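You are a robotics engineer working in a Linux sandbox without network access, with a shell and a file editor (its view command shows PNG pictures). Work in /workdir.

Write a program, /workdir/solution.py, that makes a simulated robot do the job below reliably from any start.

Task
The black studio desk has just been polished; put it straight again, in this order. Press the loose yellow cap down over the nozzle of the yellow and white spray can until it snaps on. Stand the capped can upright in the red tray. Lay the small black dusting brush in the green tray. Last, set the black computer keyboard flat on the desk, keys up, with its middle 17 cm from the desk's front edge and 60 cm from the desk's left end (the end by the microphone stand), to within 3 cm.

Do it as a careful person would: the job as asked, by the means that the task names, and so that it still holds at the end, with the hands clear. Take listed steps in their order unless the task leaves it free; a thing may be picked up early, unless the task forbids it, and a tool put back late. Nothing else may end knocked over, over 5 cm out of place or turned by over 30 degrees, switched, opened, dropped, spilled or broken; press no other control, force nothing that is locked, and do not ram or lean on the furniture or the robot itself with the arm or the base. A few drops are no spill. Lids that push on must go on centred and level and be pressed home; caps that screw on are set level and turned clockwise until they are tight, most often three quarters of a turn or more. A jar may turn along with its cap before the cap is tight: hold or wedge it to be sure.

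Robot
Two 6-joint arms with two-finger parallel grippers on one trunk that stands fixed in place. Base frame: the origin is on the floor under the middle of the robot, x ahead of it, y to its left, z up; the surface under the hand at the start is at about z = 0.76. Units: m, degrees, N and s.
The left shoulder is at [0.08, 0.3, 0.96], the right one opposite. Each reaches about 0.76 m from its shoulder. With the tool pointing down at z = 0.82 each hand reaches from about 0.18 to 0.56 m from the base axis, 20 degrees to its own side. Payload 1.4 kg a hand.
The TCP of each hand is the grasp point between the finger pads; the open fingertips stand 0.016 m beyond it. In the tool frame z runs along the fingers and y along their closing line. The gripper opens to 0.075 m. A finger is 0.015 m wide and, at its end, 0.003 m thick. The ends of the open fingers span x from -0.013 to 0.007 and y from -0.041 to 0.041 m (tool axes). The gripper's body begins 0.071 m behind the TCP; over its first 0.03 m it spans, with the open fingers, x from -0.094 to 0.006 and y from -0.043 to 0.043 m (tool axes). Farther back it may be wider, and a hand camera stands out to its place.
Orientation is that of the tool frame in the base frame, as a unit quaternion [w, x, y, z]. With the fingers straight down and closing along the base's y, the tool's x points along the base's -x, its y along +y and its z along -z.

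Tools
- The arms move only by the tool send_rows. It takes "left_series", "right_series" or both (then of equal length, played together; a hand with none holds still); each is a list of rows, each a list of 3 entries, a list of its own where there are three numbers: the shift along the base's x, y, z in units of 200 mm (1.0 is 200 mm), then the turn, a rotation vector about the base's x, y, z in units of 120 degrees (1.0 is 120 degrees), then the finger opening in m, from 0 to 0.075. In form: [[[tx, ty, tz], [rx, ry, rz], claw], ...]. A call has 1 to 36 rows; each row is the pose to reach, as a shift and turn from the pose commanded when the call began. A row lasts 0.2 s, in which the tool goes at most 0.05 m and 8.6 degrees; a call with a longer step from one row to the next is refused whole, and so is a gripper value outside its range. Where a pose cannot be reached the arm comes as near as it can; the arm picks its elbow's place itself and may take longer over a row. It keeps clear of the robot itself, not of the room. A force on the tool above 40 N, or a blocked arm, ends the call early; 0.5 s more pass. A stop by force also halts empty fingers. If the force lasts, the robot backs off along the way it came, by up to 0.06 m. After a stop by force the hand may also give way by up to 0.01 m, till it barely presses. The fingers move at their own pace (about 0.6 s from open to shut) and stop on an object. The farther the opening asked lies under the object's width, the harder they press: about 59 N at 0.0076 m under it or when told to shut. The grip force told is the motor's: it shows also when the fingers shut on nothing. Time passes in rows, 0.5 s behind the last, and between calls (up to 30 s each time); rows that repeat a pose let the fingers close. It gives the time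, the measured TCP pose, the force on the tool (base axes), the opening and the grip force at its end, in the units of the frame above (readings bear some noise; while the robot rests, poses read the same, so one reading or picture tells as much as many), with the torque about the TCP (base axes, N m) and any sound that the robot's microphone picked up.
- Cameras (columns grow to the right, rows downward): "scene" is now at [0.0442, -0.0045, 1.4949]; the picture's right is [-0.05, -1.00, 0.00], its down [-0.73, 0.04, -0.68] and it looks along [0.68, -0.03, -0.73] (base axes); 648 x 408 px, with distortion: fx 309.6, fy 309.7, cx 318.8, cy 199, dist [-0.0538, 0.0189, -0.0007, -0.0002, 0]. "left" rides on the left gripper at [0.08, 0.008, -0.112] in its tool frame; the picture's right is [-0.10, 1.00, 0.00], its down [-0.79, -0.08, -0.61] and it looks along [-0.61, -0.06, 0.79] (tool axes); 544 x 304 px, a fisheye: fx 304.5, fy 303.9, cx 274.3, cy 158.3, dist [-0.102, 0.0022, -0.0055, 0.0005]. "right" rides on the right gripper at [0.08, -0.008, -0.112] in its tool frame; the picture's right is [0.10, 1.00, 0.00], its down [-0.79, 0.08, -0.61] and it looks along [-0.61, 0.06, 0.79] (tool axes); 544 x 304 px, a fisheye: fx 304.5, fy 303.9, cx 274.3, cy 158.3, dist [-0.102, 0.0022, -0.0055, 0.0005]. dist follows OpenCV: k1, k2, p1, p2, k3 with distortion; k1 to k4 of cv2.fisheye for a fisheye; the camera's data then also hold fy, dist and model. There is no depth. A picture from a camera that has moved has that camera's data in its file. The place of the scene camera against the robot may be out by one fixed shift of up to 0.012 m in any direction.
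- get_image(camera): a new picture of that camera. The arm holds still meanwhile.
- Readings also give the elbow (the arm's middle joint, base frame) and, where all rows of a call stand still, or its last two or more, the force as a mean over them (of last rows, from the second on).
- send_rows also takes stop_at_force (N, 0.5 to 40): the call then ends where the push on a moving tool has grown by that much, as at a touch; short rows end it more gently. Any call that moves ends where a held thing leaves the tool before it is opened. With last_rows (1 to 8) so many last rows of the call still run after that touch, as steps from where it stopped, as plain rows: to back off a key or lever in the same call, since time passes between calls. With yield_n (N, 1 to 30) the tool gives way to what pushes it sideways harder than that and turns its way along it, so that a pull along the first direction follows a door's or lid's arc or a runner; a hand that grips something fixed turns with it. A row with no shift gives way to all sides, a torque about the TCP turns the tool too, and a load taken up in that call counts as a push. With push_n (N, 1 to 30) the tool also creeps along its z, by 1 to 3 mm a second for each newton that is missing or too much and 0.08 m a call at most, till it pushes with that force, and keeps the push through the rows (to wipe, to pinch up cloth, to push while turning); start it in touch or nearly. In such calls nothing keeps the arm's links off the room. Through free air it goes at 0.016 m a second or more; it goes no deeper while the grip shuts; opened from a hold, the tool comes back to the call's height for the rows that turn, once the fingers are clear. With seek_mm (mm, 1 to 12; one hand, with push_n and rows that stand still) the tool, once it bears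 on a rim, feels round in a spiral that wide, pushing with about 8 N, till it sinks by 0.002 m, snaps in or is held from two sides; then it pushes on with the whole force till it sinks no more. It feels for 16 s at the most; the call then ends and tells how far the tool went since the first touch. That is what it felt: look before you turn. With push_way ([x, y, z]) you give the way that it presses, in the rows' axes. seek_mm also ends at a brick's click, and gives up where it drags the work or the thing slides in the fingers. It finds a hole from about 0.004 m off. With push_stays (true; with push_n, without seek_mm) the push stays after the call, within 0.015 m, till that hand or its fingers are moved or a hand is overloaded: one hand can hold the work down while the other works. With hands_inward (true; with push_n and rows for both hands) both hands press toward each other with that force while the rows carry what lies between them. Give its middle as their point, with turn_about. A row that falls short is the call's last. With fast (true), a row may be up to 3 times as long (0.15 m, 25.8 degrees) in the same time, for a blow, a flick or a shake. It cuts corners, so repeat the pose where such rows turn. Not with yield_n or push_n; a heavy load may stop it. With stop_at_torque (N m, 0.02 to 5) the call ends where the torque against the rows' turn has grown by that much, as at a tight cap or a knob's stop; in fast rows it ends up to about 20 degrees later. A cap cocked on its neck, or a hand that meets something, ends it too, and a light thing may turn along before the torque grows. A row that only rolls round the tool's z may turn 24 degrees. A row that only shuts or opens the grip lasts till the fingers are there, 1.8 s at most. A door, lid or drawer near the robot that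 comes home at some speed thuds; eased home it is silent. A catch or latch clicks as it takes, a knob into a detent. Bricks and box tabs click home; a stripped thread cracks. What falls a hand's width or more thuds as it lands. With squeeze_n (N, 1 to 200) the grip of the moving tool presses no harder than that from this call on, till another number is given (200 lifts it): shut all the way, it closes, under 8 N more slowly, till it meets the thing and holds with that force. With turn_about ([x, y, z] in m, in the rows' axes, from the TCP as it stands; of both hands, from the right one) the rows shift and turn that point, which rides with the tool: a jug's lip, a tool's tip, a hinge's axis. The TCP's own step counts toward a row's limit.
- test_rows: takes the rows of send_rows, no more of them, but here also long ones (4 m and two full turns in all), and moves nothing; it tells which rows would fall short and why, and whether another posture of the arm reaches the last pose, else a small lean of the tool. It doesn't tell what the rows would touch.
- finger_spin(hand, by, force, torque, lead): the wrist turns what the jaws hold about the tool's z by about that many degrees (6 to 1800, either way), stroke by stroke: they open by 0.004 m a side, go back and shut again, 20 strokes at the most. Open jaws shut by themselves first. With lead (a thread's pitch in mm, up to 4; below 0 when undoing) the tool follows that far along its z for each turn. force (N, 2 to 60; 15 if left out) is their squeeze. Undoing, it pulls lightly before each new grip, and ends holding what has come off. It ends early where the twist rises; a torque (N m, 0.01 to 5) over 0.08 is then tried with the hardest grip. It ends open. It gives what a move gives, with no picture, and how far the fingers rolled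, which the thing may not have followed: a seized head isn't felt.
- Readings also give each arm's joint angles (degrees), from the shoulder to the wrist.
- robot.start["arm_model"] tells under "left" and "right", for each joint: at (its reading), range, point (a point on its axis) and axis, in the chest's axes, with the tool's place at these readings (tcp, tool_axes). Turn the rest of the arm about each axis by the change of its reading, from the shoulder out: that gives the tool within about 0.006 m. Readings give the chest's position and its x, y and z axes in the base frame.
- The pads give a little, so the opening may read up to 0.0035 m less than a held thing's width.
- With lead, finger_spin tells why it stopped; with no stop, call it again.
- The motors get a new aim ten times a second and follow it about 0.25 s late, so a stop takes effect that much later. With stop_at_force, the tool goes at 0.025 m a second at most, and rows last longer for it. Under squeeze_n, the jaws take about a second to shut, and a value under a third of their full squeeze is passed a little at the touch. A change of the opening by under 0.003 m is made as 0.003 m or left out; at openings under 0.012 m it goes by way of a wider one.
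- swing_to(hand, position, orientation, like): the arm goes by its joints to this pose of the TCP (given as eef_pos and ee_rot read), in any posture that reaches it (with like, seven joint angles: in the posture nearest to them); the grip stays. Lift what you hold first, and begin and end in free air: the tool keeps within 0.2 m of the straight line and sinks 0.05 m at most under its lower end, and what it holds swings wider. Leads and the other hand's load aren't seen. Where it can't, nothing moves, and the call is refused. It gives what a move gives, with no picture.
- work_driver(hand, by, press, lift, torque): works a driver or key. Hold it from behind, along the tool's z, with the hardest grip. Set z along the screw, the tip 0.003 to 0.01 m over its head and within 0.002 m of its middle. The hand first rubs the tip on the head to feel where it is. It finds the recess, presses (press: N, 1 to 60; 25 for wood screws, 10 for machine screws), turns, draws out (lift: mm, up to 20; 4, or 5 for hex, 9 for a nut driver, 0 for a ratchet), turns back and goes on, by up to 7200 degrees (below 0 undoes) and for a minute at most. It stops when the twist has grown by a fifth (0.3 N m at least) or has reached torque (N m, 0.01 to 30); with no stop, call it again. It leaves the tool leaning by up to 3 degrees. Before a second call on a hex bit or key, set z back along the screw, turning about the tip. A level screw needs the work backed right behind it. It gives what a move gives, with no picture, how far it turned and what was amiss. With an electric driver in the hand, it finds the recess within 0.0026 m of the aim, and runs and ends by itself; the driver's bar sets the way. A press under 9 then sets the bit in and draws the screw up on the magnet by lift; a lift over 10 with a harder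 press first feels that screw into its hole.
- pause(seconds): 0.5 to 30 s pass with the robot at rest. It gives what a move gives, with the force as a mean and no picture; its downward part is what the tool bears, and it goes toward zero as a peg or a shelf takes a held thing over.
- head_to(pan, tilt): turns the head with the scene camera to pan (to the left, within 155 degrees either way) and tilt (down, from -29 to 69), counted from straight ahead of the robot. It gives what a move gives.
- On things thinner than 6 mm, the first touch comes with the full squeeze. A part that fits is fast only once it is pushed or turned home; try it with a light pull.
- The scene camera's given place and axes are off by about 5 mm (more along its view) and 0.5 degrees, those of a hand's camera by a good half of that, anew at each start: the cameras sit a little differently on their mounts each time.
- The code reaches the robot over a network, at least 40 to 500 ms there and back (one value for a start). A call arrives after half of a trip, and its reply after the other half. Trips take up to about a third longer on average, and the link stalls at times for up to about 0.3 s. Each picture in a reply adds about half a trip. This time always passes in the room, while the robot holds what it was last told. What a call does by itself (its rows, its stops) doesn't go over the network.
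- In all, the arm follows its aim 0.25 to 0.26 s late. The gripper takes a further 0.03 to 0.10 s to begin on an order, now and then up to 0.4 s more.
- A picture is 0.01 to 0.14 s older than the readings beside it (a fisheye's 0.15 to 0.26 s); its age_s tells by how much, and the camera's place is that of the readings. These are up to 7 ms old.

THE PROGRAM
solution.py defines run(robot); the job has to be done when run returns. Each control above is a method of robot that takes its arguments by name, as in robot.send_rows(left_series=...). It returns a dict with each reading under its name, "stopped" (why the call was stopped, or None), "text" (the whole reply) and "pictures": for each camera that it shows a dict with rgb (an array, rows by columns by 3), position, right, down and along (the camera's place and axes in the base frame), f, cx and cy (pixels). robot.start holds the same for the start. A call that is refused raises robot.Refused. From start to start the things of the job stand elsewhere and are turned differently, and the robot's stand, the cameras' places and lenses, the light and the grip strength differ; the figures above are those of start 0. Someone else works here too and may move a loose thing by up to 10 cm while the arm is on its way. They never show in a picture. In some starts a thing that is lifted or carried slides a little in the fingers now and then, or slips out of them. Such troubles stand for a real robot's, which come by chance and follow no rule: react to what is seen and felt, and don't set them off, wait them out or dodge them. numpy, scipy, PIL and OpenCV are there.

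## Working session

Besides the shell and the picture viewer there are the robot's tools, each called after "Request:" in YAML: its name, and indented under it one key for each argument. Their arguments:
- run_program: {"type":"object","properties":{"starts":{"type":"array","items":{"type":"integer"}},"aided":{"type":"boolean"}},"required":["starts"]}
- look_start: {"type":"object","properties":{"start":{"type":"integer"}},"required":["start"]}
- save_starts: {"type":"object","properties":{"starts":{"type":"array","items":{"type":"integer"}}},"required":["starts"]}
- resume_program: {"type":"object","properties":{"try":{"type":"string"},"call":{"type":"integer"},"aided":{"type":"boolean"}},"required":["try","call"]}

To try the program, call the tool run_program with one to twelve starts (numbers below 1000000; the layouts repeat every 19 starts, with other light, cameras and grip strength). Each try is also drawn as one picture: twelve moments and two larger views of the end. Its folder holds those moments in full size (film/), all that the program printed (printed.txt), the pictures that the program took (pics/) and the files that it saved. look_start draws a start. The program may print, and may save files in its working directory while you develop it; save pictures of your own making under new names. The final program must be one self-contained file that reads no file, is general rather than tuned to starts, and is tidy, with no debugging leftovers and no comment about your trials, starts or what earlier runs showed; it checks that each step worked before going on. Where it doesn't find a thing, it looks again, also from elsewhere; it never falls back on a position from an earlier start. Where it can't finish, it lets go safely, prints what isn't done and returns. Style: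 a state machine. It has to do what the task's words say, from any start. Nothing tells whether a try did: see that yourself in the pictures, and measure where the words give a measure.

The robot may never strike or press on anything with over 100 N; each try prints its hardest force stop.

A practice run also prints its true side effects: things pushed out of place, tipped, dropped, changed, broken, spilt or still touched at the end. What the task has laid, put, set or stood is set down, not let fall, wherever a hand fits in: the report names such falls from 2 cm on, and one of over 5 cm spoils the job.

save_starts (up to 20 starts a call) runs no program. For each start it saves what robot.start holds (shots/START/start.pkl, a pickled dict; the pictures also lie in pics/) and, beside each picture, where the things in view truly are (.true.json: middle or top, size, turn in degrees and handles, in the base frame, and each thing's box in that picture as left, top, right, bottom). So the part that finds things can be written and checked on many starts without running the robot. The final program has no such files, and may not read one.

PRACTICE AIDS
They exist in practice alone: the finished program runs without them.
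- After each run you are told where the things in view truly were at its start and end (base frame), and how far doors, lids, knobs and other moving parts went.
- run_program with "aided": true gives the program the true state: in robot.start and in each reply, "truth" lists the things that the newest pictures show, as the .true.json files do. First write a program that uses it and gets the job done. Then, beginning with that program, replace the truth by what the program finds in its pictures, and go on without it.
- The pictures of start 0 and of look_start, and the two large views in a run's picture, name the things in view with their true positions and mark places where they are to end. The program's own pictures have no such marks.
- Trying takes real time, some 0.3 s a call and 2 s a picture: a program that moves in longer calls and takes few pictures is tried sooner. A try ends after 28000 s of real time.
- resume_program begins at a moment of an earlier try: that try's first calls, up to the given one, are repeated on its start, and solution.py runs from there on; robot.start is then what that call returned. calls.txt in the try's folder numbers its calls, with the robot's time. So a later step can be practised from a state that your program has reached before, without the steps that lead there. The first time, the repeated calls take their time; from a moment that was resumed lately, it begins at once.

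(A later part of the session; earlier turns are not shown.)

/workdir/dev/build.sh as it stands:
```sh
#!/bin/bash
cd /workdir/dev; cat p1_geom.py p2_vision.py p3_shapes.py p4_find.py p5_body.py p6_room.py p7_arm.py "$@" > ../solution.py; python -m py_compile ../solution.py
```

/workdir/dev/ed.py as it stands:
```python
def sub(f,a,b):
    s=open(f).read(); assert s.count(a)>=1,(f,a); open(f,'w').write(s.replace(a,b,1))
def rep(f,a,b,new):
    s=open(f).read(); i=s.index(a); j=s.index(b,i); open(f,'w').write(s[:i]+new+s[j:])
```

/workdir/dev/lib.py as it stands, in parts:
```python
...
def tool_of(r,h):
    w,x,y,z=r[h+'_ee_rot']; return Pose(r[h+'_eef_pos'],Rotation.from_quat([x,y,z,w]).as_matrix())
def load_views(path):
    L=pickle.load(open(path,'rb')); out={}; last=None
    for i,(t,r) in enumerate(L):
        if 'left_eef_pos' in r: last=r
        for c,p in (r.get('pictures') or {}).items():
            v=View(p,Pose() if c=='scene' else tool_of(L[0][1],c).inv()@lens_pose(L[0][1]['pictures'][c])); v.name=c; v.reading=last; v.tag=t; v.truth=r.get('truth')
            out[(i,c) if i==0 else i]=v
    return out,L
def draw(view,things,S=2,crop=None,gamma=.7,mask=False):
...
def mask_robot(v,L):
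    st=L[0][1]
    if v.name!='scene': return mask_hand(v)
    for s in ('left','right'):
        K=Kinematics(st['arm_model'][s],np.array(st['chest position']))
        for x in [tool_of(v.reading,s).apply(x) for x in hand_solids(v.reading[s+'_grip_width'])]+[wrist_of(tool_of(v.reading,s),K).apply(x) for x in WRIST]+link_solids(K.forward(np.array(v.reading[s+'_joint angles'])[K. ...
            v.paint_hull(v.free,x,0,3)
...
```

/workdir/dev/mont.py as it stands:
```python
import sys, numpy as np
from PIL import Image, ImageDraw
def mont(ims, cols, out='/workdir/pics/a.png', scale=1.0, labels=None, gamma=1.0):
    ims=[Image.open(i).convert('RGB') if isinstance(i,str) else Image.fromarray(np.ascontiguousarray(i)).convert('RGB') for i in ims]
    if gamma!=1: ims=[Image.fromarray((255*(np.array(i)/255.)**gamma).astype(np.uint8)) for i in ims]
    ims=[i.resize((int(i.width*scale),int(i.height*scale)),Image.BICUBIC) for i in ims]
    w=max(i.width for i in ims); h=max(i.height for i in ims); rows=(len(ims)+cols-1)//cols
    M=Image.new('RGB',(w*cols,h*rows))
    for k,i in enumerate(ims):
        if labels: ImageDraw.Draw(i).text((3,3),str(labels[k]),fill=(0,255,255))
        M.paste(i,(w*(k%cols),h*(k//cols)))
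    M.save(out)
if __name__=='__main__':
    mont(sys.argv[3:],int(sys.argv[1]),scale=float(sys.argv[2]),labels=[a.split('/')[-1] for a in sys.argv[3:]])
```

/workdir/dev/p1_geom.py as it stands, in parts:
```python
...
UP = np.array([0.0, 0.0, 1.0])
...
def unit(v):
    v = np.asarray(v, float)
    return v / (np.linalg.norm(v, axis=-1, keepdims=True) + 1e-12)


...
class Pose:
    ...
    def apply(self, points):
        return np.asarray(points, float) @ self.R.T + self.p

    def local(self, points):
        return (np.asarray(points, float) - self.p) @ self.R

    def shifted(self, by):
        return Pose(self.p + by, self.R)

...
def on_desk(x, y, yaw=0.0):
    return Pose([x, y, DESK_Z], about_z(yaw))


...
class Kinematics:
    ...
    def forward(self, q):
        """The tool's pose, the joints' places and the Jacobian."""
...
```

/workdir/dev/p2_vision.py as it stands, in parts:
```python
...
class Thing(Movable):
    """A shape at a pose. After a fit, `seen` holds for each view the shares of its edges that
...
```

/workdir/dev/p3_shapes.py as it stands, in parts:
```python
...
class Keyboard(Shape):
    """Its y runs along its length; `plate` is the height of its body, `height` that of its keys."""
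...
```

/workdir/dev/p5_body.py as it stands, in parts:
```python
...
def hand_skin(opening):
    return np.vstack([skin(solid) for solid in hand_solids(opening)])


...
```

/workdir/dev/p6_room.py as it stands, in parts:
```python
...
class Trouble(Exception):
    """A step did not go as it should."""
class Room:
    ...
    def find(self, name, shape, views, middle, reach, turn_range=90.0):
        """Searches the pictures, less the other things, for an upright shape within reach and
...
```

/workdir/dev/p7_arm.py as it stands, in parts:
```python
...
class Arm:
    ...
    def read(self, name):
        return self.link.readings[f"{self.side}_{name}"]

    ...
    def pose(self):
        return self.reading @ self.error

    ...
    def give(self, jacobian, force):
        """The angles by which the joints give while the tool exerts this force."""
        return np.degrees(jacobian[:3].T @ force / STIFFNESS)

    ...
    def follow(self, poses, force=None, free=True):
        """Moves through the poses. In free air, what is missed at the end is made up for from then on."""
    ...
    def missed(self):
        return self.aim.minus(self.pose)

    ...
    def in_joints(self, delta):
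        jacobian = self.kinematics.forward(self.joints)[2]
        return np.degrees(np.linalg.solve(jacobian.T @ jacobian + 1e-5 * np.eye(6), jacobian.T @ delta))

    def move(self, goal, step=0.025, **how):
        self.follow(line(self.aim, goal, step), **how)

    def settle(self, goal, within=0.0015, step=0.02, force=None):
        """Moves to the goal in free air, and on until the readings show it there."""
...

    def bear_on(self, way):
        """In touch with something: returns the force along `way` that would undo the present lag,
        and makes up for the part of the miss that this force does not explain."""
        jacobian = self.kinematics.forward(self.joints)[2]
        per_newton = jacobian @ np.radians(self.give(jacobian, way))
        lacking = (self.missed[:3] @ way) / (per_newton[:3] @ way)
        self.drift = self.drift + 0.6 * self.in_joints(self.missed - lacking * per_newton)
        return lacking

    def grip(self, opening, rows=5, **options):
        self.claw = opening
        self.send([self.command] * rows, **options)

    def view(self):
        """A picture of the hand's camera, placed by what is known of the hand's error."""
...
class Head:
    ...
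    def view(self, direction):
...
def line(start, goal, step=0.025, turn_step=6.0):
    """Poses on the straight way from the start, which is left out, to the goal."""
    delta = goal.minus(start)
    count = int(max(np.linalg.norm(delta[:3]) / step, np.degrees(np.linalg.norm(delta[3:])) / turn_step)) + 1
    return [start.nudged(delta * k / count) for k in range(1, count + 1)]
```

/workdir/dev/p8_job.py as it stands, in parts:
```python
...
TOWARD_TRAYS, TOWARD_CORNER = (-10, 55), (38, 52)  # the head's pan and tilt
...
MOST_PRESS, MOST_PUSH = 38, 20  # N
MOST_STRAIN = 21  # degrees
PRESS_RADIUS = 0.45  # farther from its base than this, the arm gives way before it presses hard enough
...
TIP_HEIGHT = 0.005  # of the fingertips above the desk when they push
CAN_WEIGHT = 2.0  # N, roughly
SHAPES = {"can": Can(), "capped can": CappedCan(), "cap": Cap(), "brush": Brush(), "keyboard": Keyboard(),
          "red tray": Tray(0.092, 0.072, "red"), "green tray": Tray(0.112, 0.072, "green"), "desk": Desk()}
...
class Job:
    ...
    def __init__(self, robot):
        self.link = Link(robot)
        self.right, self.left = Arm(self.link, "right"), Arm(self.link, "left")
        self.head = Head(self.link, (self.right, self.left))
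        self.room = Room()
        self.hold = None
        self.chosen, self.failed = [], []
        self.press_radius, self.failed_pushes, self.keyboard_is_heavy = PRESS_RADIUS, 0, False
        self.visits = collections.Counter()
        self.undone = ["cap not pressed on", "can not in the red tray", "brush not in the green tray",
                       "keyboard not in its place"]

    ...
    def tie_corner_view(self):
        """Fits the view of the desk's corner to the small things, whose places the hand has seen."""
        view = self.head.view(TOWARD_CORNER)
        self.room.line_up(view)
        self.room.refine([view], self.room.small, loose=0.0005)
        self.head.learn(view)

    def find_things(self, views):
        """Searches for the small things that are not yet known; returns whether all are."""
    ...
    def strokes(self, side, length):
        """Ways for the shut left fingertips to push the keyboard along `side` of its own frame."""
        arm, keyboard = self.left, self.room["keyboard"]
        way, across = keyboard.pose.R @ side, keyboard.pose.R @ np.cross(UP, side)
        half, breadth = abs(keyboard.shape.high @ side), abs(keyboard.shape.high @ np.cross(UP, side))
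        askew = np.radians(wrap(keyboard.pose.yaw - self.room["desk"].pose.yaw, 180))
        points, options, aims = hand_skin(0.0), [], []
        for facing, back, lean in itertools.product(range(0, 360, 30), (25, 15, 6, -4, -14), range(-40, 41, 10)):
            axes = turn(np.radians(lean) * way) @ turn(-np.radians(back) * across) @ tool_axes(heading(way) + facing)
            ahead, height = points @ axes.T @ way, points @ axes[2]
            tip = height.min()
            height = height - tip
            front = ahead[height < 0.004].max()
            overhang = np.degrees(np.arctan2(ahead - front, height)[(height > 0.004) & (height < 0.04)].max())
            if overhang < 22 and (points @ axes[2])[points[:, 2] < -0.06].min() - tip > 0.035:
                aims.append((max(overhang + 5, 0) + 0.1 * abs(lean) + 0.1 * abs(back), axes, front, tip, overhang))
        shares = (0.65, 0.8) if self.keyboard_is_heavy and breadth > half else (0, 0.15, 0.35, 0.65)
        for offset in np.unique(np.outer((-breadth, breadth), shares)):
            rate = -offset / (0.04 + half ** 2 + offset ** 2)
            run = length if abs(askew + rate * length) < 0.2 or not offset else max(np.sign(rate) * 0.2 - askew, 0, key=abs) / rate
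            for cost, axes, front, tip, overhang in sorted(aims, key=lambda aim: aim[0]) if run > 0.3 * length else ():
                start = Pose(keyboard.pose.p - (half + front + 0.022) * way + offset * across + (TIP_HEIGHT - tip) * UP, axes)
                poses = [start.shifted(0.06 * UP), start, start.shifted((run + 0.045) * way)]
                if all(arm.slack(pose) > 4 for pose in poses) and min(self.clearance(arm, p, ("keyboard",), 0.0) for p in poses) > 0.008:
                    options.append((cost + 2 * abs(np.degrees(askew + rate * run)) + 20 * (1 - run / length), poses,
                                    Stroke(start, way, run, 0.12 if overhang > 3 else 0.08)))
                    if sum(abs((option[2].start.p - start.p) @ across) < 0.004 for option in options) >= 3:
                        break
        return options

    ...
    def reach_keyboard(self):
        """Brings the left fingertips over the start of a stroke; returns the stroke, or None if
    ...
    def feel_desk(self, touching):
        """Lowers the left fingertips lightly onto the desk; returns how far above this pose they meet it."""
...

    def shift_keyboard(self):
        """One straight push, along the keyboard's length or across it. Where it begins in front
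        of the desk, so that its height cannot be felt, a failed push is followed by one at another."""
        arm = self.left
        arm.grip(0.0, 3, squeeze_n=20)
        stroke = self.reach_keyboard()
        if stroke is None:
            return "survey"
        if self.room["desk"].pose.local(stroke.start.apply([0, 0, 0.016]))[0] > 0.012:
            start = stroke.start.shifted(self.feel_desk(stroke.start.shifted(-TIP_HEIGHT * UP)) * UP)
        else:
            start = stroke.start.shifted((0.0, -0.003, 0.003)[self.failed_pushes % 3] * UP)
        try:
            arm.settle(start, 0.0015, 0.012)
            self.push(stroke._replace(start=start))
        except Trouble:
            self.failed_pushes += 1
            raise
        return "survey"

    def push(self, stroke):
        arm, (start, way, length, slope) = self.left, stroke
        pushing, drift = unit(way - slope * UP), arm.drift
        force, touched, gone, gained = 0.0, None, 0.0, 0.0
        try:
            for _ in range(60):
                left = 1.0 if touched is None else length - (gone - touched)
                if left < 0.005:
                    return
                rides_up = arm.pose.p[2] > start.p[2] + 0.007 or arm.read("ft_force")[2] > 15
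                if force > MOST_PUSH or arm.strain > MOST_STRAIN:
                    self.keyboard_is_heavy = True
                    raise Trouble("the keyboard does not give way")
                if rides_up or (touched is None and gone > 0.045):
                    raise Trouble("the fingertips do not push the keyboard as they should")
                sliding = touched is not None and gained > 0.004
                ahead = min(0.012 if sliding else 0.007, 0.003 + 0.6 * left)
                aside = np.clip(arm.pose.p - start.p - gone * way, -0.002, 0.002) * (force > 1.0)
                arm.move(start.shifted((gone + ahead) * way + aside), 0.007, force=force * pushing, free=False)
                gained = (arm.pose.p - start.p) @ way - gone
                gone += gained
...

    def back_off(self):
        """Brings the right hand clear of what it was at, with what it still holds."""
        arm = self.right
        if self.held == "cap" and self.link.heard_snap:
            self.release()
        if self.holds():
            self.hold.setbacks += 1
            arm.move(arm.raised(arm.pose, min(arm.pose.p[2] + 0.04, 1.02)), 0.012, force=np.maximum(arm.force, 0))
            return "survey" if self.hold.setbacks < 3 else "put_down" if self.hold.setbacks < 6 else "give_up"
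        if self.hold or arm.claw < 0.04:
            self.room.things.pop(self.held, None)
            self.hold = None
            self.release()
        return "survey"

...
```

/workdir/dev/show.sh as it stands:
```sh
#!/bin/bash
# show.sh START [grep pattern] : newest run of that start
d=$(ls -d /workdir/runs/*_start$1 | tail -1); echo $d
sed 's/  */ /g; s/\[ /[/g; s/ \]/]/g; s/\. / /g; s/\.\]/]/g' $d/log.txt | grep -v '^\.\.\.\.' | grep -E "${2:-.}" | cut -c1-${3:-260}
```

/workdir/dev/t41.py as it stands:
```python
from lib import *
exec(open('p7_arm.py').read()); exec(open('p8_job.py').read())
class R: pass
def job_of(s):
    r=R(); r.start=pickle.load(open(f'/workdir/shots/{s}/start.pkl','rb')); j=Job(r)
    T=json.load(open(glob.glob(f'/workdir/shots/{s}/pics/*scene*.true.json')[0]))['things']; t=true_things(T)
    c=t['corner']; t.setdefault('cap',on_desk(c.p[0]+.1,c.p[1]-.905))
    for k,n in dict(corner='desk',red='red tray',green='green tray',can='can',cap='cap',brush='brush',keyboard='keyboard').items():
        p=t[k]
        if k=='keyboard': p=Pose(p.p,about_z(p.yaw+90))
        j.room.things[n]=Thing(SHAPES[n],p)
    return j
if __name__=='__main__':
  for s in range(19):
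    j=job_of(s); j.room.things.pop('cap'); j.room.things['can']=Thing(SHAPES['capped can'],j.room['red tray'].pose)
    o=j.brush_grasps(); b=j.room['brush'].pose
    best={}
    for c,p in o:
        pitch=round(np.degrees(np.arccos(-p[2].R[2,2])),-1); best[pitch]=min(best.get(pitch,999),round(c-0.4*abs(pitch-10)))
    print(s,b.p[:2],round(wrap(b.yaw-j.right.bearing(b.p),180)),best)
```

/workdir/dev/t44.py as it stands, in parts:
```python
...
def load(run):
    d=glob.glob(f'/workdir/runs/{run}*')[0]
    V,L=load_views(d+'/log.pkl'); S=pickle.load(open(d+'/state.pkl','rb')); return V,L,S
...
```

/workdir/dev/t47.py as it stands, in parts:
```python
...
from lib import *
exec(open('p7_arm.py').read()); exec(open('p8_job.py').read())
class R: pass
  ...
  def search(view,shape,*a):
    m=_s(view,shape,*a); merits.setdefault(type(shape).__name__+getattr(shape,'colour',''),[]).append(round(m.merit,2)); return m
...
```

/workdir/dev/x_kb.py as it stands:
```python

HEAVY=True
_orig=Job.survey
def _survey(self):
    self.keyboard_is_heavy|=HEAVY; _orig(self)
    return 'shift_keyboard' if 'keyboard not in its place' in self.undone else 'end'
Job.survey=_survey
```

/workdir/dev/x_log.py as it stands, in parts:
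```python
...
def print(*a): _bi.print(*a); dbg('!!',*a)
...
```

Request:
run_program:
  starts: [44,2,14]

```text
start 44: the program ran to its end; ended at 443 s after 258 calls; force stops 0; side effects: none; picture: runs/030_start44/film.png
truly, at the start (base frame, m): furniture polish can middle [0.503, -0.048, 0.857], turned -139.0 degrees; reject tray top [0.48, -0.18, 0.763], turned -90.0 degrees; dusting brush middle [0.316, -0.153, 0.777], turned 160.0 degrees; tested tray top [0.43, -0.3, 0.763], turned 0.0 degrees; computer keyboard middle [0.319, 0.378, 0.768], turned -91.0 degrees; studio desk middle [0.66, -0.572, 0.384], turned -90.0 degrees; print key middle [0.37, 0.293, 0.784], slid to -0.0 (shut 0.0, open 0.004); f twelve key middle [0.37, 0.317, 0.784], slid to -0.0 (shut 0.0, open 0.004); scroll key middle [0.37, 0.274, 0.784], slid to -0.0 (shut 0.0, open 0.004); f eleven key middle [0.37, 0.335, 0.784], slid to -0.0 (shut 0.0, open 0.004); insert key middle [0.345, 0.293, 0.784], slid to -0.0 (shut 0.0, open 0.004); pause key middle [0.369, 0.256, 0.784], slid to -0.0 (shut 0.0, open 0.004); backspace key middle [0.346, 0.326, 0.784], slid to -0.0 (shut 0.0, open 0.004); home key middle [0.345, 0.275, 0.784], slid to -0.0 (shut 0.0, open 0.004); f ten key middle [0.371, 0.354, 0.784], slid to -0.0 (shut 0.0, open 0.004); tested tray middle [0.43, -0.3, 0.772], turned 0.0 degrees
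truly, at the end (base frame, m): furniture polish can middle [0.503, -0.048, 0.857], turned -139.0 degrees; reject tray top [0.48, -0.18, 0.763], turned -90.0 degrees; dusting brush middle [0.316, -0.153, 0.777], turned 160.0 degrees; tested tray top [0.43, -0.3, 0.763], turned 0.0 degrees; computer keyboard middle [0.402, 0.247, 0.768], turned -93.0 degrees; studio desk middle [0.66, -0.572, 0.384], turned -90.0 degrees; microfiber cloth middle [0.368, -0.502, 0.763], its own corners [[0.258, -0.409, 0.763], [0.274, -0.606, 0.763], [0.471, -0.591, 0.766], [0.456, -0.395, 0.763]], 100% lying open; metronome rod middle [0.51, -0.575, 0.877], turned to 0.0 degrees (shut 0.0, open 22.0); tested tray middle [0.43, -0.3, 0.772], turned 0.0 degrees; metronome middle [0.549, -0.575, 0.86], turned -90.0 degrees; wireless mouse middle [0.57, -0.35, 0.779], turned -90.0 degrees; metronome winding key middle [0.56, -0.646, 0.79], turned to 0.0 degrees (shut 0.0, open 360.0); reject tray middle [0.48, -0.18, 0.772], turned -90.0 degrees; control key middle [0.365, 0.448, 0.784], slid to -0.0 (shut 0.0, open 0.004); system key middle [0.364, 0.425, 0.784], slid to -0.0 (shut 0.0, open 0.004); charging plug middle [0.549, -0.203, 0.763], turned -100.0 degrees
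truly, parts that move: print key slides from 0 (shut) to 4 (open) mm: -0 at the start, -0 to -0 on the way, -0 at the end; f twelve key slides from 0 (shut) to 4 (open) mm: -0 at the start, -0 to -0 on the way, -0 at the end; scroll key slides from 0 (shut) to 4 (open) mm: -0 at the start, -0 to -0 on the way, -0 at the end; f eleven key slides from 0 (shut) to 4 (open) mm: -0 at the start, -0 to -0 on the way, -0 at the end; insert key slides from 0 (shut) to 4 (open) mm: -0 at the start, -0 to -0 on the way, -0 at the end; pause key slides from 0 (shut) to 4 (open) mm: -0 at the start, -0 to -0 on the way, -0 at the end; backspace key slides from 0 (shut) to 4 (open) mm: -0 at the start, -0 to -0 on the way, -0 at the end; home key slides from 0 (shut) to 4 (open) mm: -0 at the start, -0 to -0 on the way, -0 at the end
shift_keyboard: the keyboard is not to be seen
shift_keyboard: the keyboard is not to be seen
shift_keyboard: the keyboard is not to be seen
shift_keyboard: the keyboard is not to be seen
shift_keyboard: the keyboard is not to be seen
Not done: cap not pressed on; can not in the red tray; brush not in the green tray

start 2: the program ran to its end; ended at 426 s after 252 calls; force stops 0; side effects: none; picture: runs/030_start2/film.png
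truly, at the start (base frame, m): furniture polish can middle [0.415, -0.179, 0.857], turned 170.0 degrees; reject tray top [0.53, -0.23, 0.763], turned -90.0 degrees; dusting brush middle [0.349, -0.367, 0.777], turned -175.0 degrees; tested tray top [0.48, -0.35, 0.763], turned 0.0 degrees; computer keyboard middle [0.384, 0.269, 0.768], turned -91.0 degrees; studio desk middle [0.71, -0.622, 0.384], turned -90.0 degrees; o key middle [0.393, 0.292, 0.784], slid to -0.0 (shut 0.0, open 0.004); nine key middle [0.412, 0.301, 0.784], slid to -0.0 (shut 0.0, open 0.004); i key middle [0.393, 0.311, 0.784], slid to -0.0 (shut 0.0, open 0.004); zero key middle [0.411, 0.283, 0.784], slid to -0.0 (shut 0.0, open 0.004); p key middle [0.393, 0.274, 0.784], slid to -0.0 (shut 0.0, open 0.004); k key middle [0.374, 0.307, 0.784], slid to -0.0 (shut 0.0, open 0.004); eight key middle [0.412, 0.32, 0.784], slid to -0.0 (shut 0.0, open 0.004); l key middle [0.374, 0.288, 0.784], slid to -0.0 (shut 0.0, open 0.004); u key middle [0.393, 0.33, 0.784], slid to -0.0 (shut 0.0, open 0.004); minus key middle [0.411, 0.264, 0.784], slid to -0.0 (shut 0.0, open 0.004)
truly, at the end (base frame, m): furniture polish can middle [0.415, -0.179, 0.857], turned 170.0 degrees; reject tray top [0.53, -0.23, 0.763], turned -90.0 degrees; dusting brush middle [0.349, -0.367, 0.777], turned -175.0 degrees; tested tray top [0.48, -0.35, 0.763], turned 0.0 degrees; computer keyboard middle [0.382, 0.21, 0.768], turned -91.0 degrees; studio desk middle [0.71, -0.622, 0.384], turned -90.0 degrees; microfiber cloth middle [0.418, -0.552, 0.763], its own corners [[0.308, -0.459, 0.763], [0.324, -0.656, 0.763], [0.521, -0.641, 0.766], [0.506, -0.445, 0.763]], 100% lying open; tested tray middle [0.48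, -0.35, 0.772], turned 0.0 degrees; metronome rod middle [0.56, -0.625, 0.877], turned to 0.0 degrees (shut 0.0, open 22.0); control key middle [0.339, 0.41, 0.784], slid to -0.0 (shut 0.0, open 0.004); metronome middle [0.599, -0.625, 0.86], turned -90.0 degrees; wireless mouse middle [0.62, -0.4, 0.779], turned -90.0 degrees; reject tray middle [0.53, -0.23, 0.772], turned -90.0 degrees; system key middle [0.338, 0.386, 0.784], slid to -0.0 (shut 0.0, open 0.004); shift key middle [0.357, 0.4, 0.784], slid to -0.0 (shut 0.0, open 0.004); alt key middle [0.338, 0.363, 0.784], slid to -0.0 (shut 0.0, open 0.004)
truly, parts that move: o key slides from 0 (shut) to 4 (open) mm: -0 at the start, -0 to -0 on the way, -0 at the end; nine key slides from 0 (shut) to 4 (open) mm: -0 at the start, -0 to -0 on the way, -0 at the end; i key slides from 0 (shut) to 4 (open) mm: -0 at the start, -0 to -0 on the way, -0 at the end; zero key slides from 0 (shut) to 4 (open) mm: -0 at the start, -0 to -0 on the way, -0 at the end; p key slides from 0 (shut) to 4 (open) mm: -0 at the start, -0 to -0 on the way, -0 at the end; k key slides from 0 (shut) to 4 (open) mm: -0 at the start, -0 to -0 on the way, -0 at the end; eight key slides from 0 (shut) to 4 (open) mm: -0 at the start, -0 to -0 on the way, -0 at the end; l key slides from 0 (shut) to 4 (open) mm: -0 at the start, -0 to -0 on the way, -0 at the end
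shift_keyboard: the keyboard is not to be seen
shift_keyboard: the keyboard is not to be seen
shift_keyboard: the keyboard is not to be seen
shift_keyboard: the keyboard is not to be seen
shift_keyboard: the keyboard is not to be seen
shift_keyboard: the keyboard is not to be seen
shift_keyboard: the fingertips do not push the keyboard as they should
shift_keyboard: the keyboard does not give way
shift_keyboard: the fingertips do not push the keyboard as they should
shift_keyboard: the fingertips do not push the keyboard as they should
shift_keyboard: the fingertips do not push the keyboard as they should
Not done: cap not pressed on; can not in the red tray; brush not in the green tray; keyboard not in its place

start 14: the program ran to its end; ended at 253 s after 144 calls; force stops 0; side effects: none; picture: runs/030_start14/film.png
truly, at the start (base frame, m): furniture polish can middle [0.493, -0.048, 0.857], turned 85.0 degrees; reject tray top [0.53, -0.18, 0.763], turned -90.0 degrees; dusting brush middle [0.339, -0.297, 0.777], turned 37.0 degrees; tested tray top [0.48, -0.3, 0.763], turned 0.0 degrees; computer keyboard middle [0.368, 0.332, 0.768], turned -91.0 degrees; studio desk middle [0.71, -0.572, 0.384], turned -90.0 degrees; equals key middle [0.395, 0.308, 0.784], slid to -0.0 (shut 0.0, open 0.004); backspace key middle [0.395, 0.28, 0.784], slid to -0.0 (shut 0.0, open 0.004); close bracket key middle [0.376, 0.299, 0.784], slid to -0.0 (shut 0.0, open 0.004); f ten key middle [0.42, 0.308, 0.784], slid to -0.0 (shut 0.0, open 0.004); f eleven key middle [0.419, 0.289, 0.784], slid to -0.0 (shut 0.0, open 0.004); minus key middle [0.395, 0.327, 0.784], slid to -0.0 (shut 0.0, open 0.004); open bracket key middle [0.376, 0.318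, 0.784], slid to -0.0 (shut 0.0, open 0.004); backslash key middle [0.376, 0.276, 0.784], slid to -0.0 (shut 0.0, open 0.004); f nine key middle [0.42, 0.327, 0.784], slid to -0.0 (shut 0.0, open 0.004); f twelve key middle [0.419, 0.271, 0.784], slid to -0.0 (shut 0.0, open 0.004)
truly, at the end (base frame, m): furniture polish can middle [0.493, -0.048, 0.857], turned 85.0 degrees; reject tray top [0.53, -0.18, 0.763], turned -90.0 degrees; dusting brush middle [0.339, -0.297, 0.777], turned 37.0 degrees; tested tray top [0.48, -0.3, 0.763], turned 0.0 degrees; computer keyboard middle [0.448, 0.252, 0.768], turned -98.0 degrees; studio desk middle [0.71, -0.572, 0.384], turned -90.0 degrees; microfiber cloth middle [0.418, -0.502, 0.763], its own corners [[0.308, -0.409, 0.763], [0.324, -0.606, 0.763], [0.521, -0.591, 0.766], [0.506, -0.395, 0.763]], 100% lying open; metronome weight middle [0.56, -0.575, 0.902], slid to 0.04 (shut 0.0, open 0.075); metronome rod middle [0.56, -0.575, 0.877], turned to 0.0 degrees (shut 0.0, open 22.0); tested tray middle [0.48, -0.3, 0.772], turned 0.0 degrees; metronome middle [0.599, -0.575, 0.86], turned -90.0 degrees; wireless mouse middle [0.62, -0.35, 0.779], turned -90.0 degrees; metronome winding key middle [0.61, -0.646, 0.79], turned to 0.0 degrees (shut 0.0, open 360.0); reject tray middle [0.53, -0.18, 0.772], turned -90.0 degrees; charging plug middle [0.599, -0.203, 0.763], turned -100.0 degrees; control key middle [0.428, 0.455, 0.784], slid to -0.0 (shut 0.0, open 0.004)
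truly, parts that move: equals key slides from 0 (shut) to 4 (open) mm: -0 at the start, -0 to -0 on the way, -0 at the end; backspace key slides from 0 (shut) to 4 (open) mm: -0 at the start, -0 to -0 on the way, -0 at the end; close bracket key slides from 0 (shut) to 4 (open) mm: -0 at the start, -0 to -0 on the way, -0 at the end; f ten key slides from 0 (shut) to 4 (open) mm: -0 at the start, -0 to -0 on the way, -0 at the end; f eleven key slides from 0 (shut) to 4 (open) mm: -0 at the start, -0 to -0 on the way, -0 at the end; minus key slides from 0 (shut) to 4 (open) mm: -0 at the start, -0 to -0 on the way, -0 at the end; open bracket key slides from 0 (shut) to 4 (open) mm: -0 at the start, -0 to -0 on the way, -0 at the end; backslash key slides from 0 (shut) to 4 (open) mm: -0 at the start, -0 to -0 on the way, -0 at the end
shift_keyboard: the keyboard is not to be seen
shift_keyboard: the keyboard is not to be seen
Not done: cap not pressed on; can not in the red tray; brush not in the green tray
```

```bash
cd /workdir/dev; ./show.sh 2 '.' 150 | awk '/not to be seen/{n++} n>=6' | grep -v "^ S\|survey\|back_off" | head -56 | cut -c1-140; ./show.sh 2 'not to be' | head -2; ./show.sh 2 . 100 | grep -B2 "not to be" | head -8
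```

```text
!! shift_keyboard: the keyboard is not to be seen
 130 l [59 560 1002] miss [1.5 -0.2 -2 -0.7 -0.6 0.6] w0.0
== shift_keyboard 134 t 259.6
 136 l [286 356 844] miss [-0.6 -2.3 -1.1 -0.4 0.3 -0.1] w0.0
 137 l [284 351 825] miss [1.8 2.8 3.1 0.3 -0.8 0.1] w0.0
 138 l [286 354 830] miss [-0.2 -0 -2.4 -0 0.5 -0.1] w0.0
 141 l [284 352 781] miss [1.6 1.1 2 0.4 -0.4 -0] w0.0
 142 l [286 353 784] miss [-0.2 0.3 -1 0 0.2 0] w0.0
 143 l [293 354 783] miss [-0.6 -0.4 -0.3 0.3 0.3 -0.3] w0.0
 144 l [301 354 783] miss [-0.8 -0.5 -0.6 -0 0.1 -0.1] w0.0
 145 l [307 352 783] miss [1.4 0.6 0.2 -0 -0.2 -0.2] w0.0
 146 l [307 352 782] miss [6.6 0.9 0.7 0.3 -1.3 -0.2] F [0.1 -0 -0] w0.0
 147 l [308 352 782] miss [6.4 0.3 -0.1 0.2 -1.5 0.1] F [1.1 -0 -0.1] w0.2
 148 l [308 351 782] miss [6.5 0.3 0.1 0.1 -1.7 -0] F [2.1 -0 -0.2] w0.2
 149 l [308 351 782] miss [6.7 0.4 0.2 0.2 -1.6 0] F [3.1 -0 -0.3] w0.2
 150 l [291 354 837] miss [-0.9 -1.1 -0.6 -0.3 0.1 -0] w0.0
!! shift_keyboard: the fingertips do not push the keyboard as they should
 152 l [62 560 1004] miss [-1.9 -0.2 -4.3 -0.6 0.2 -0.4] w0.0
== shift_keyboard 156 t 291.4
 158 l [284 354 837] miss [2.3 -0.7 3.6 -0.4 -0.6 0.3] w0.0
 159 l [285 353 825] miss [1.5 0.7 0.8 0.2 -0.2 -0.1] w0.0
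 162 l [287 354 779] miss [-0.2 -0.3 -1.2 0 0.1 0] w0.0
 163 l [292 351 777] miss [2.1 2.3 0.7 0.2 -0.3 0] w0.0
 164 l [293 350 775] miss [5.9 2.8 2.7 0.6 -1.2 0] F [0.3 -0 -0] w0.0
 165 l [293 350 776] miss [6.6 3 2 0.8 -1.4 -0.2] F [0.9 -0 -0.1] w0.0
 166 l [294 349 774] miss [6.6 2.1 2 0.7 -1.6 -0.1] F [1.9 -0 -0.2] w0.0
 167 l [294 349 773] miss [6.7 2.4 2.8 0.7 -1.6 -0.1] F [2.9 -0 -0.2] w0.0
 168 l [294 348 773] miss [6.3 2.7 2.5 0.6 -1.5 -0] F [3.9 -0.1 -0.3] ft [-7.4, 2.9, 3.4] lag [39.4 8.2] w0.0
 169 l [295 348 773] miss [6.6 2.9 2.4 0.4 -1.3 0] F [4.9 -0.1 -0.4] ft [-9.1, 2.3, 2.7] lag [46.7 9.5] w0.0
 170 l [295 348 773] miss [6.8 3.2 2.4 0.6 -1.3 0.1] F [5.9 -0.1 -0.5] ft [-9.0, 0.2, 5.6] lag [53.9 10.9] w0.0
 171 l [295 348 773] miss [6.8 3.3 2.6 0.6 -1.3 0.1] F [6.9 -0.1 -0.6] ft [-12.1, 0.5, 8.9] lag [57.8 11.5] w0.0
 172 l [296 348 773] miss [6.7 3.5 2.6 0.6 -1.5 0.1] F [7.9 -0.1 -0.6] ft [-15.3, -1.8, 9.6] lag [64.8 13] w0.0
 173 l [296 348 773] miss [6.6 3.5 2.6 0.8 -1.5 0.1] F [8.9 -0.1 -0.7] ft [-15.2, -1.6, 9.0] lag [71.9 14.5] w0.0
 174 l [297 348 774] miss [6.4 3.6 2.1 0.9 -1.3 0.1] F [9.9 -0.2 -0.8] ft [-12.8, -0.6, 7.0] lag [81.9 16.6] w0.0
 175 l [297 348 774] miss [6.6 3.7 2 0.7 -1.3 0.2] F [10.9 -0.2 -0.9] ft [-15.4, -1.0, 5.2] lag [89.2 18] w0.0
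 176 l [298 347 774] miss [6.4 3.9 1.8 0.7 -1.3 0.2] F [11.9 -0.2 -1] ft [-16.9, -0.3, 8.6] lag [96 19.4] w0.0
 177 l [298 347 774] miss [6.8 4.1 1.9 0.6 -1.3 0.2] F [12.9 -0.2 -1] ft [-21.1, -2.0, 13.6] lag [100.2 20] w0.0
 178 l [298 347 774] miss [6.5 4.1 2.2 0.6 -1.3 0.2] F [13.9 -0.2 -1.1] ft [-21.8, -1.9, 13.8] lag [107 21.3] w0.0
 179 l [281 353 831] miss [-0.6 0.8 1.1 -0.3 0.2 -0.1] w0.0
!! shift_keyboard: the keyboard does not give way
 181 l [60 560 1002] miss [0.2 0.5 -1.9 -0.2 0.9 -0.2] w0.0
== shift_keyboard 185 t 329.5
 187 l [287 353 841] miss [-0.6 0.7 0.6 0.1 -0.6 0.1] w0.0
 188 l [285 353 826] miss [0.7 0.4 0.6 -0.2 0.1 0.1] w0.0
 191 l [286 354 784] miss [0.5 -0.8 0.8 -0.1 -0 -0.1] w0.0
 192 l [293 353 784] miss [-0.1 -0.1 0.4 0.2 -0.2 0.2] w0.0
 193 l [300 352 785] miss [0.4 0.8 -0.5 0.2 0.1 -0] w0.0
 194 l [306 352 784] miss [1.1 0.6 0.5 0.2 0.1 0.1] F [0 -0 -0] w0.0
 195 l [308 352 783] miss [4.7 0.5 1.4 0.1 -0.7 0.1] F [0.1 -0 -0] w0.0
 196 l [308 352 783] miss [6.5 0.7 1.6 0.2 -1.4 -0.1] F [0.6 -0 -0] w0.0
 197 l [309 352 782] miss [6.4 0.6 0.3 0.3 -1.8 0.1] F [1.6 -0 -0.1] w0.0
 198 l [310 351 782] miss [6.5 0.4 0.1 0 -1.8 0] F [2.6 -0 -0.2] w0.0
 199 l [292 353 838] miss [0 0.3 0.4 -0.1 -0 -0.1] w0.0
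!! shift_keyboard: the fingertips do not push the keyboard as they should
 201 l [59 559 1004] miss [1.4 1.4 -3.8 -0.2 -0.1 -0.2] w0.0
== shift_keyboard 205 t 360.0
/workdir/runs/030_start2
!! shift_keyboard: the keyboard is not to be seen
 63 l [280 69 838] miss [1.1 -2.4 4.8 -0.5 -0.2 0.1] w0.0
 64 l [281 66 828] miss [0.3 -0.1 -0.1 -0.2 -0.1 0] w0.0
!! shift_keyboard: the keyboard is not to be seen
--
 74 l [281 68 836] miss [0.7 -1.3 4.9 -0.1 -0.7 -0.2] w0.0
 75 l [282 66 826] miss [0 -0.1 -0.6 -0.2 -0.2 0.1] w0.0
!! shift_keyboard: the keyboard is not to be seen
--
```

```bash
cd /workdir/dev; cat > t61.py <<'E'
from t41 import *
run=sys.argv[1]; a,b=map(int,sys.argv[2:4])
L=pickle.load(open(f'/workdir/runs/{run}/log.pkl','rb')); M=pickle.load(open(f'/workdir/runs/{run}/moves.pkl','rb'))
for m in M:
    if a<=m['i']<=b:
        r=L[m['i']][1]; T=tool_of(r,'left'); P=T.apply(hand_skin(0.0))
        print(m['i'],'tip',(P[P[:,2].argmin()]*1000).round(1),'ft',r['left_ft_force'],r['left_ft_torque'],'lag',m['lag'].round(1),'way',m['way'].astype(int))
print(m['q'],T.R[:,2],T.R[:,0],r['left_joint angles'])
E
python t61.py 030_start2 142 149; python t61.py 030_start2 162 168;  python t61.py 030_start2 193 198; sed -n '/^def /p' mont.py; ls ../runs/030_start2/pics | head -50 | tr '\n' ' '
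```

```text
142 tip [281.4 363.  766. ] ft [0.3, 0.6, -1.7] [-0.03, -0.05, -0.02] lag [-0.  -0.4  0.  -0.   0.1 -0. ] way [ 1 -1  1  1  1 -1]
143 tip [288.7 363.5 765.2] ft [-4.4, -3.0, 0.4] [0.02, -0.04, 0.0] lag [ 0.3  0.2 -0.5  0.3  0.4  0.2] way [ 1  1 -1  1  1  1]
144 tip [296.5 363.6 765.6] ft [-3.2, -0.1, -0.2] [0.0, -0.02, -0.06] lag [ 0.2  0.3 -0.3 -0.   0.3  0.2] way [ 1  1 -1  1  1  1]
145 tip [302.  362.3 764.8] ft [-3.0, -1.7, 4.0] [-0.01, 0.02, 0.03] lag [ 0.1  0.5 -0.7 -0.2  0.1 -0. ] way [ 1  1 -1  1  1  1]
146 tip [302.1 361.9 764.4] ft [-6.8, 1.4, 6.7] [-0.02, 0.12, -0.09] lag [ 0.4  0.9 -0.8 -1.6 -0.1  0.3] way [ 1  1 -1  1  1  1]
147 tip [302.6 361.6 764.5] ft [-8.6, 0.8, 10.7] [0.0, 0.19, -0.01] lag [ 0.7  1.  -0.7 -3.8 -0.7  0.8] way [ 1  1 -1 -1 -1  1]
148 tip [303.1 361.2 764.4] ft [-9.4, 3.7, 14.1] [-0.01, 0.36, -0.05] lag [ 0.8  1.1 -0.6 -5.6 -1.3  1. ] way [ 1  1 -1 -1 -1  1]
149 tip [303.4 360.7 764.2] ft [-9.9, 4.7, 17.4] [0.03, 0.44, -0.07] lag [ 1.   1.2 -0.2 -7.1 -1.7  1.3] way [ 1  1  1 -1 -1  1]
[-90.2   7.   92.   80.7  89.3  -0.3] [ 0.2309 -0.0066 -0.9729] [ 0.4737 -0.8727  0.1184] [-25.5, 7.7, 0.0, 152.6, 7.8, 84.0, 94.3]
162 tip [291.2 366.7 763.2] ft [-0.9, 0.3, 1.5] [-0.01, 0.03, 0.01] lag [ 0.1  0.6  0.4 -0.7 -0.2  0.1] way [ 1  1  1 -1  1 -1]
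163 tip [295.8 363.9 761.3] ft [-2.6, 0.7, 1.2] [0.0, -0.1, -0.05] lag [-0.1  0.7 -0.5 -0.7 -0.2  0.2] way [ 1  1 -1 -1  1  1]
164 tip [296.6 363.3 759.1] ft [-4.8, -0.4, 3.0] [-0.04, -0.1, -0.05] lag [ 0.1  0.4 -0.7 -1.4 -0.2  0.5] way [ 1  1 -1  1  1  1]
165 tip [296.9 363.  759.8] ft [-3.8, 2.5, 2.8] [0.03, 0.02, -0.07] lag [ 0.2 -0.2 -0.9 -2.6 -0.3  0.3] way [ 1 -1 -1 -1  1  1]
166 tip [297.3 361.8 757.8] ft [-5.7, 1.4, 7.2] [-0.06, 0.14, 0.0] lag [ 0.4  0.3 -0.9 -4.1 -0.5  0.7] way [ 1  1 -1 -1  1  1]
167 tip [297.6 361.5 757. ] ft [-8.3, 0.8, 7.6] [-0.05, 0.12, 0.0] lag [ 0.6 -0.1 -1.1 -4.9 -0.8  0.8] way [ 1  1 -1 -1 -1  1]
168 tip [298.3 361.3 757.3] ft [-7.4, 2.9, 3.4] [-0.05, 0.2, 0.01] lag [ 0.5 -1.3 -1.3 -5.7 -1.   0.9] way [ 1 -1 -1 -1 -1  1]
[-90.2   7.   92.   80.7  89.3  -0.3] [ 0.3985 -0.0164 -0.917 ] [-0.0153 -0.9998  0.0113] [-29.3, 8.1, 0.0, 159.6, -8.1, 78.0, 62.0]
193 tip [304.7 347.5 768.5] ft [-2.6, 0.7, 0.5] [0.01, 0.02, -0.05] lag [ 0.1  0.3 -0.4 -0.1  0.4  0.3] way [ 1  1 -1 -1  1  1]
194 tip [310.5 347.5 767.5] ft [-2.4, 0.5, 0.1] [0.01, 0.03, -0.08] lag [ 0.3  0.3 -0.7  0.2  0.6  0.6] way [ 1  1 -1 -1  1  1]
195 tip [312.6 347.6 766.5] ft [-4.5, 0.3, 2.7] [-0.05, -0.09, -0.04] lag [ 0.5  0.5 -0.9 -0.2  0.5  0.8] way [ 1  1 -1  1  1  1]
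196 tip [313.  347.4 766.3] ft [-6.9, 1.7, 5.8] [-0.04, -0.05, -0.05] lag [ 0.6  0.6 -1.  -1.7  0.2  0.8] way [ 1  1 -1 -1  1  1]
197 tip [313.4 346.6 766. ] ft [-9.2, 1.6, 8.4] [-0.08, -0.02, -0.04] lag [ 0.7  0.8 -0.7 -4.  -0.2  1.2] way [ 1  1 -1 -1 -1  1]
198 tip [313.9 346.2 765.8] ft [-9.5, 1.9, 16.7] [-0.16, 0.27, -0.03] lag [ 0.7  0.9 -0.1 -6.1 -0.8  1.3] way [ 1  1  1 -1 -1  1]
[-90.2   7.   92.   80.7  89.3  -0.3] [ 0.2307  0.1633 -0.9592] [ 0.4677 -0.8831 -0.0378] [-18.3, 4.0, 0.0, 155.5, 4.8, 94.7, 98.7]
def mont(ims, cols, out='/workdir/pics/a.png', scale=1.0, labels=None, gamma=1.0):
000_left.json 000_left.png 000_right.json 000_right.png 000_scene.json 000_scene.png 010_scene.json 010_scene.png 012_scene.json 012_scene.png 017_scene.json 017_scene.png 018_right.json 018_right.png 026_scene.json 026_scene.png 066_scene.json 066_scene.png 068_scene.json 068_scene.png 070_scene.json 070_scene.png 071_scene.json 071_scene.png 078_scene.json 078_scene.png 083_scene.json 083_scene.png 085_scene.json 085_scene.png 092_scene.json 092_scene.png 097_scene.json 097_scene.png 099_scene.json 099_scene.png 107_scene.json 107_scene.png 112_scene.json 112_scene.png 114_scene.json 114_scene.png 122_scene.json 122_scene.png 127_scene.json 127_scene.png 129_scene.json 129_scene.png 136_scene.json 136_scene.png 
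```

```bash
cd /workdir/dev; cat > t62.py <<'E'
from lib import *
import re
ims=[]
for run in ('030_start44','030_start2','030_start14'):
    V,L=load_views(f'/workdir/runs/{run}/log.pkl'); t=open(f'/workdir/runs/{run}/log.txt').read().split('\n'); n=0
    for k,l in enumerate(t):
        m=re.search(r"'keyboard': \((.*?)\)",l)
        if m: kb=[float(x) for x in m.group(1).split(',')]
        if 'not to be seen' in l:
            i=int(t[k-1].split()[0]); i=min(j for j in V if not isinstance(j,tuple) and j>i); v=V[i]; mask_robot(v,L)
            P=on_desk(kb[0]/1000,kb[1]/1000,kb[2])
            a=search(v,Keyboard(),v.free,P.p,0.12,P.yaw+np.arange(-40,40,2.)); b=search(v,Keyboard(),v.free,P.p,0.012,P.yaw+np.arange(-2,3,2.))
            print(run,i,'wide %.2f %.2f'%(a.likeness,a.in_sight),(a.pose.p-P.p)[:2],round(a.pose.yaw-P.yaw),'near %.2f %.2f'%(b.likeness,b.in_sight),(b.pose.p-P.p)[:2])
            if n==0: ims.append(draw(v,[Thing(Keyboard(),b.pose)],S=1,mask=True)[60:330,150:560])
            n+=1
cv2.imwrite('/workdir/pics/a.png',np.hstack(ims)[...,::-1])
E
python t62.py
```

```text
030_start44 105 wide 0.72 0.37 [ 0.06 -0.1 ] -22 near 0.71 0.00 [-0.012 -0.012]
030_start44 116 wide 0.73 0.40 [0.008 0.1  ] -40 near 0.71 0.00 [-0.012 -0.012]
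030_start44 129 wide 0.76 0.41 [ 0.064 -0.112] 2 near 0.73 0.05 [-0.012 -0.012]
030_start44 142 wide 0.73 0.40 [-0.012 -0.016] -40 near 0.71 0.00 [-0.012 -0.012]
030_start44 153 wide 0.73 0.38 [ 0.108 -0.012] -28 near 0.71 0.00 [-0.012 -0.012]
030_start2 65 wide 0.75 0.39 [0.048 0.076] -40 near 0.74 0.04 [0.012 0.   ]
030_start2 77 wide 0.75 0.46 [-0.06   0.064] -40 near 0.78 0.15 [0.012 0.008]
030_start2 90 wide 0.80 0.36 [-0.052  0.06 ] -40 near 0.73 0.13 [ 0.012 -0.012]
030_start2 103 wide 0.76 0.48 [-0.06   0.004] -40 near 0.72 0.01 [ 0.012 -0.012]
030_start2 115 wide 0.77 0.50 [-0.1   0.12] -40 near 0.75 0.08 [0.012 0.004]
030_start2 127 wide 0.76 0.39 [0.044 0.08 ] -40 near 0.76 0.09 [0.012 0.008]
030_start14 125 wide 0.76 0.36 [-0.028  0.104] -30 near 0.72 0.03 [ 0.004 -0.012]
030_start14 138 wide 0.76 0.36 [-0.012 -0.112] 14 near 0.73 0.05 [-0.012 -0.012]
```

View /workdir/pics/a.png

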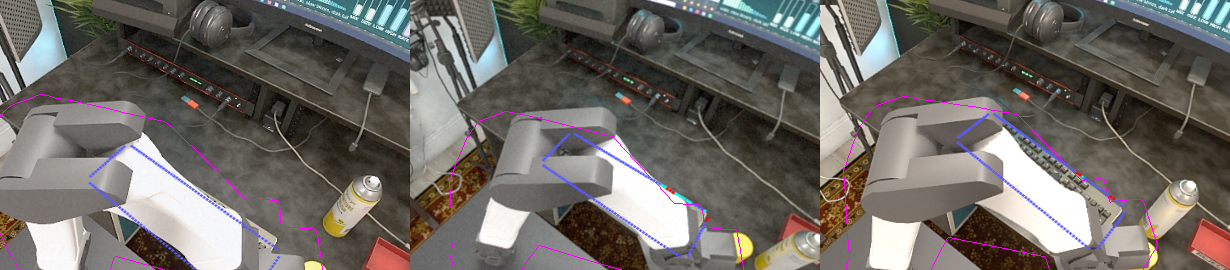

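```bash
cd /workdir/dev; python - <<'E'
from ed import *
rep('p7_arm.py','    def bear_on(','    def grip(','''    def bear_on(self, way, play=0.0):
        """In touch with something: returns the force along `way` that would undo the present lag,
        and makes up for what this force does not explain of the miss, beyond `play` m."""
        jacobian = self.kinematics.forward(self.joints)[2]
        per_newton = jacobian @ np.radians(self.give(jacobian, way))
        lacking = (self.missed[:3] @ way) / (per_newton[:3] @ way)
        unexplained = self.missed - lacking * per_newton
        unexplained[:3] -= np.clip(unexplained[:3], -play, play)
        self.drift = self.drift + 0.6 * self.in_joints(unexplained)
        return lacking

''')
sub('p8_job.py','''        view = self.head.view(TOWARD_CORNER)
        room.find("keyboard", SHAPES["keyboard"], [view], planned, 0.12, 40.0)
''','''        view = self.head.view(TOWARD_CORNER)
        there = search(view, SHAPES["keyboard"], view.free, planned.p, 0.008, [planned.yaw])
        if there.in_sight < 0.4 and there.likeness > 0.6:  # the arm hides it
            return stroke
        room.find("keyboard", SHAPES["keyboard"], [view], planned, 0.12, 40.0)
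''')
rep('p8_job.py','    def shift_keyboard(','    def back_off(','''    def shift_keyboard(self):
        """One straight push, along the keyboard's length or across it. Where it begins in front
        of the desk, so that its height cannot be felt, the fingertips come in on a slant."""
        arm = self.left
        arm.grip(0.0, 3, squeeze_n=20)
        stroke = self.reach_keyboard()
        if stroke is None:
            return "survey"
        if self.room["desk"].pose.local(stroke.start.apply([0, 0, 0.016]))[0] > 0.012:
            above, slant = self.feel_desk(stroke.start.shifted(-TIP_HEIGHT * UP)), 0.0
        else:
            above, slant = self.tip_trim, 0.006
        start = stroke.start.shifted(above * UP)
        arm.settle(start.shifted(slant * UP), 0.0015, 0.012)
        self.push(stroke._replace(start=start), slant)
        return "survey"

    def push(self, stroke, slant):
        arm, (start, way, length, slope) = self.left, stroke
        pushing, drift = unit(way - slope * UP), arm.drift
        force, touched, gone, gained = 0.0, None, 0.0, 0.0
        try:
            for _ in range(60):
                left = 1.0 if touched is None else length - (gone - touched)
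                if left < 0.005:
                    return
                sliding = touched is not None and gained > 0.004
                ahead = gone + min(0.012 if sliding else 0.007, 0.003 + 0.6 * left)
                lifted = slant * max(1 - ahead / RUN_UP, 0.0)
                arm.move(start.shifted(ahead * way + lifted * UP), 0.007, force=force * pushing, free=False)
                gained = (arm.pose.p - start.p) @ way - gone
                gone += gained
                self.check_push(force, touched is None and gone > RUN_UP + 0.023)
                force = max(force + 0.7 * arm.bear_on(pushing, 0.002), force + 1.0 if gained < 0.001 else 0.0)
                if touched is None and force > 2.2:
                    touched = min(gone, RUN_UP + 0.005)
        finally:
            arm.drift, arm.force, arm.aim = drift, np.zeros(3), start.shifted(gone * way)
            back = arm.aim.shifted(-0.018 * way + 0.004 * UP)
            arm.follow(line(arm.aim, back, 0.012) + line(back, back.shifted(0.05 * UP)))

    def check_push(self, force, missed):
        """Ends a push that goes wrong, and sets the next one up otherwise."""
        arm = self.left
        if missed or arm.missed[2] < -0.007 or arm.read("ft_force")[2] > 18:
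            self.tip_trim = max(self.tip_trim - 0.002, -0.002)
            raise Trouble("the fingertips ride over the keyboard's edge")
        if force > MOST_PUSH or arm.strain > MOST_STRAIN or arm.missed[2] > 0.006:
            self.tip_trim, self.keyboard_is_heavy = min(self.tip_trim + 0.002, 0.004), True
            raise Trouble("the keyboard does not give way")

''')
sub('p8_job.py','self.press_radius, self.failed_pushes, self.keyboard_is_heavy = PRESS_RADIUS, 0, False','self.press_radius, self.tip_trim, self.keyboard_is_heavy = PRESS_RADIUS, 0.0, False')
sub('p8_job.py','''CAN_WEIGHT =''','''RUN_UP = 0.022  # from where they begin to the keyboard
CAN_WEIGHT =''')
sub('p8_job.py','(half + front + 0.022)','(half + front + RUN_UP)')
E
./build.sh p8_job.py x_log.py x_dbg.py x_kb.py
```

```text
(no output)
```

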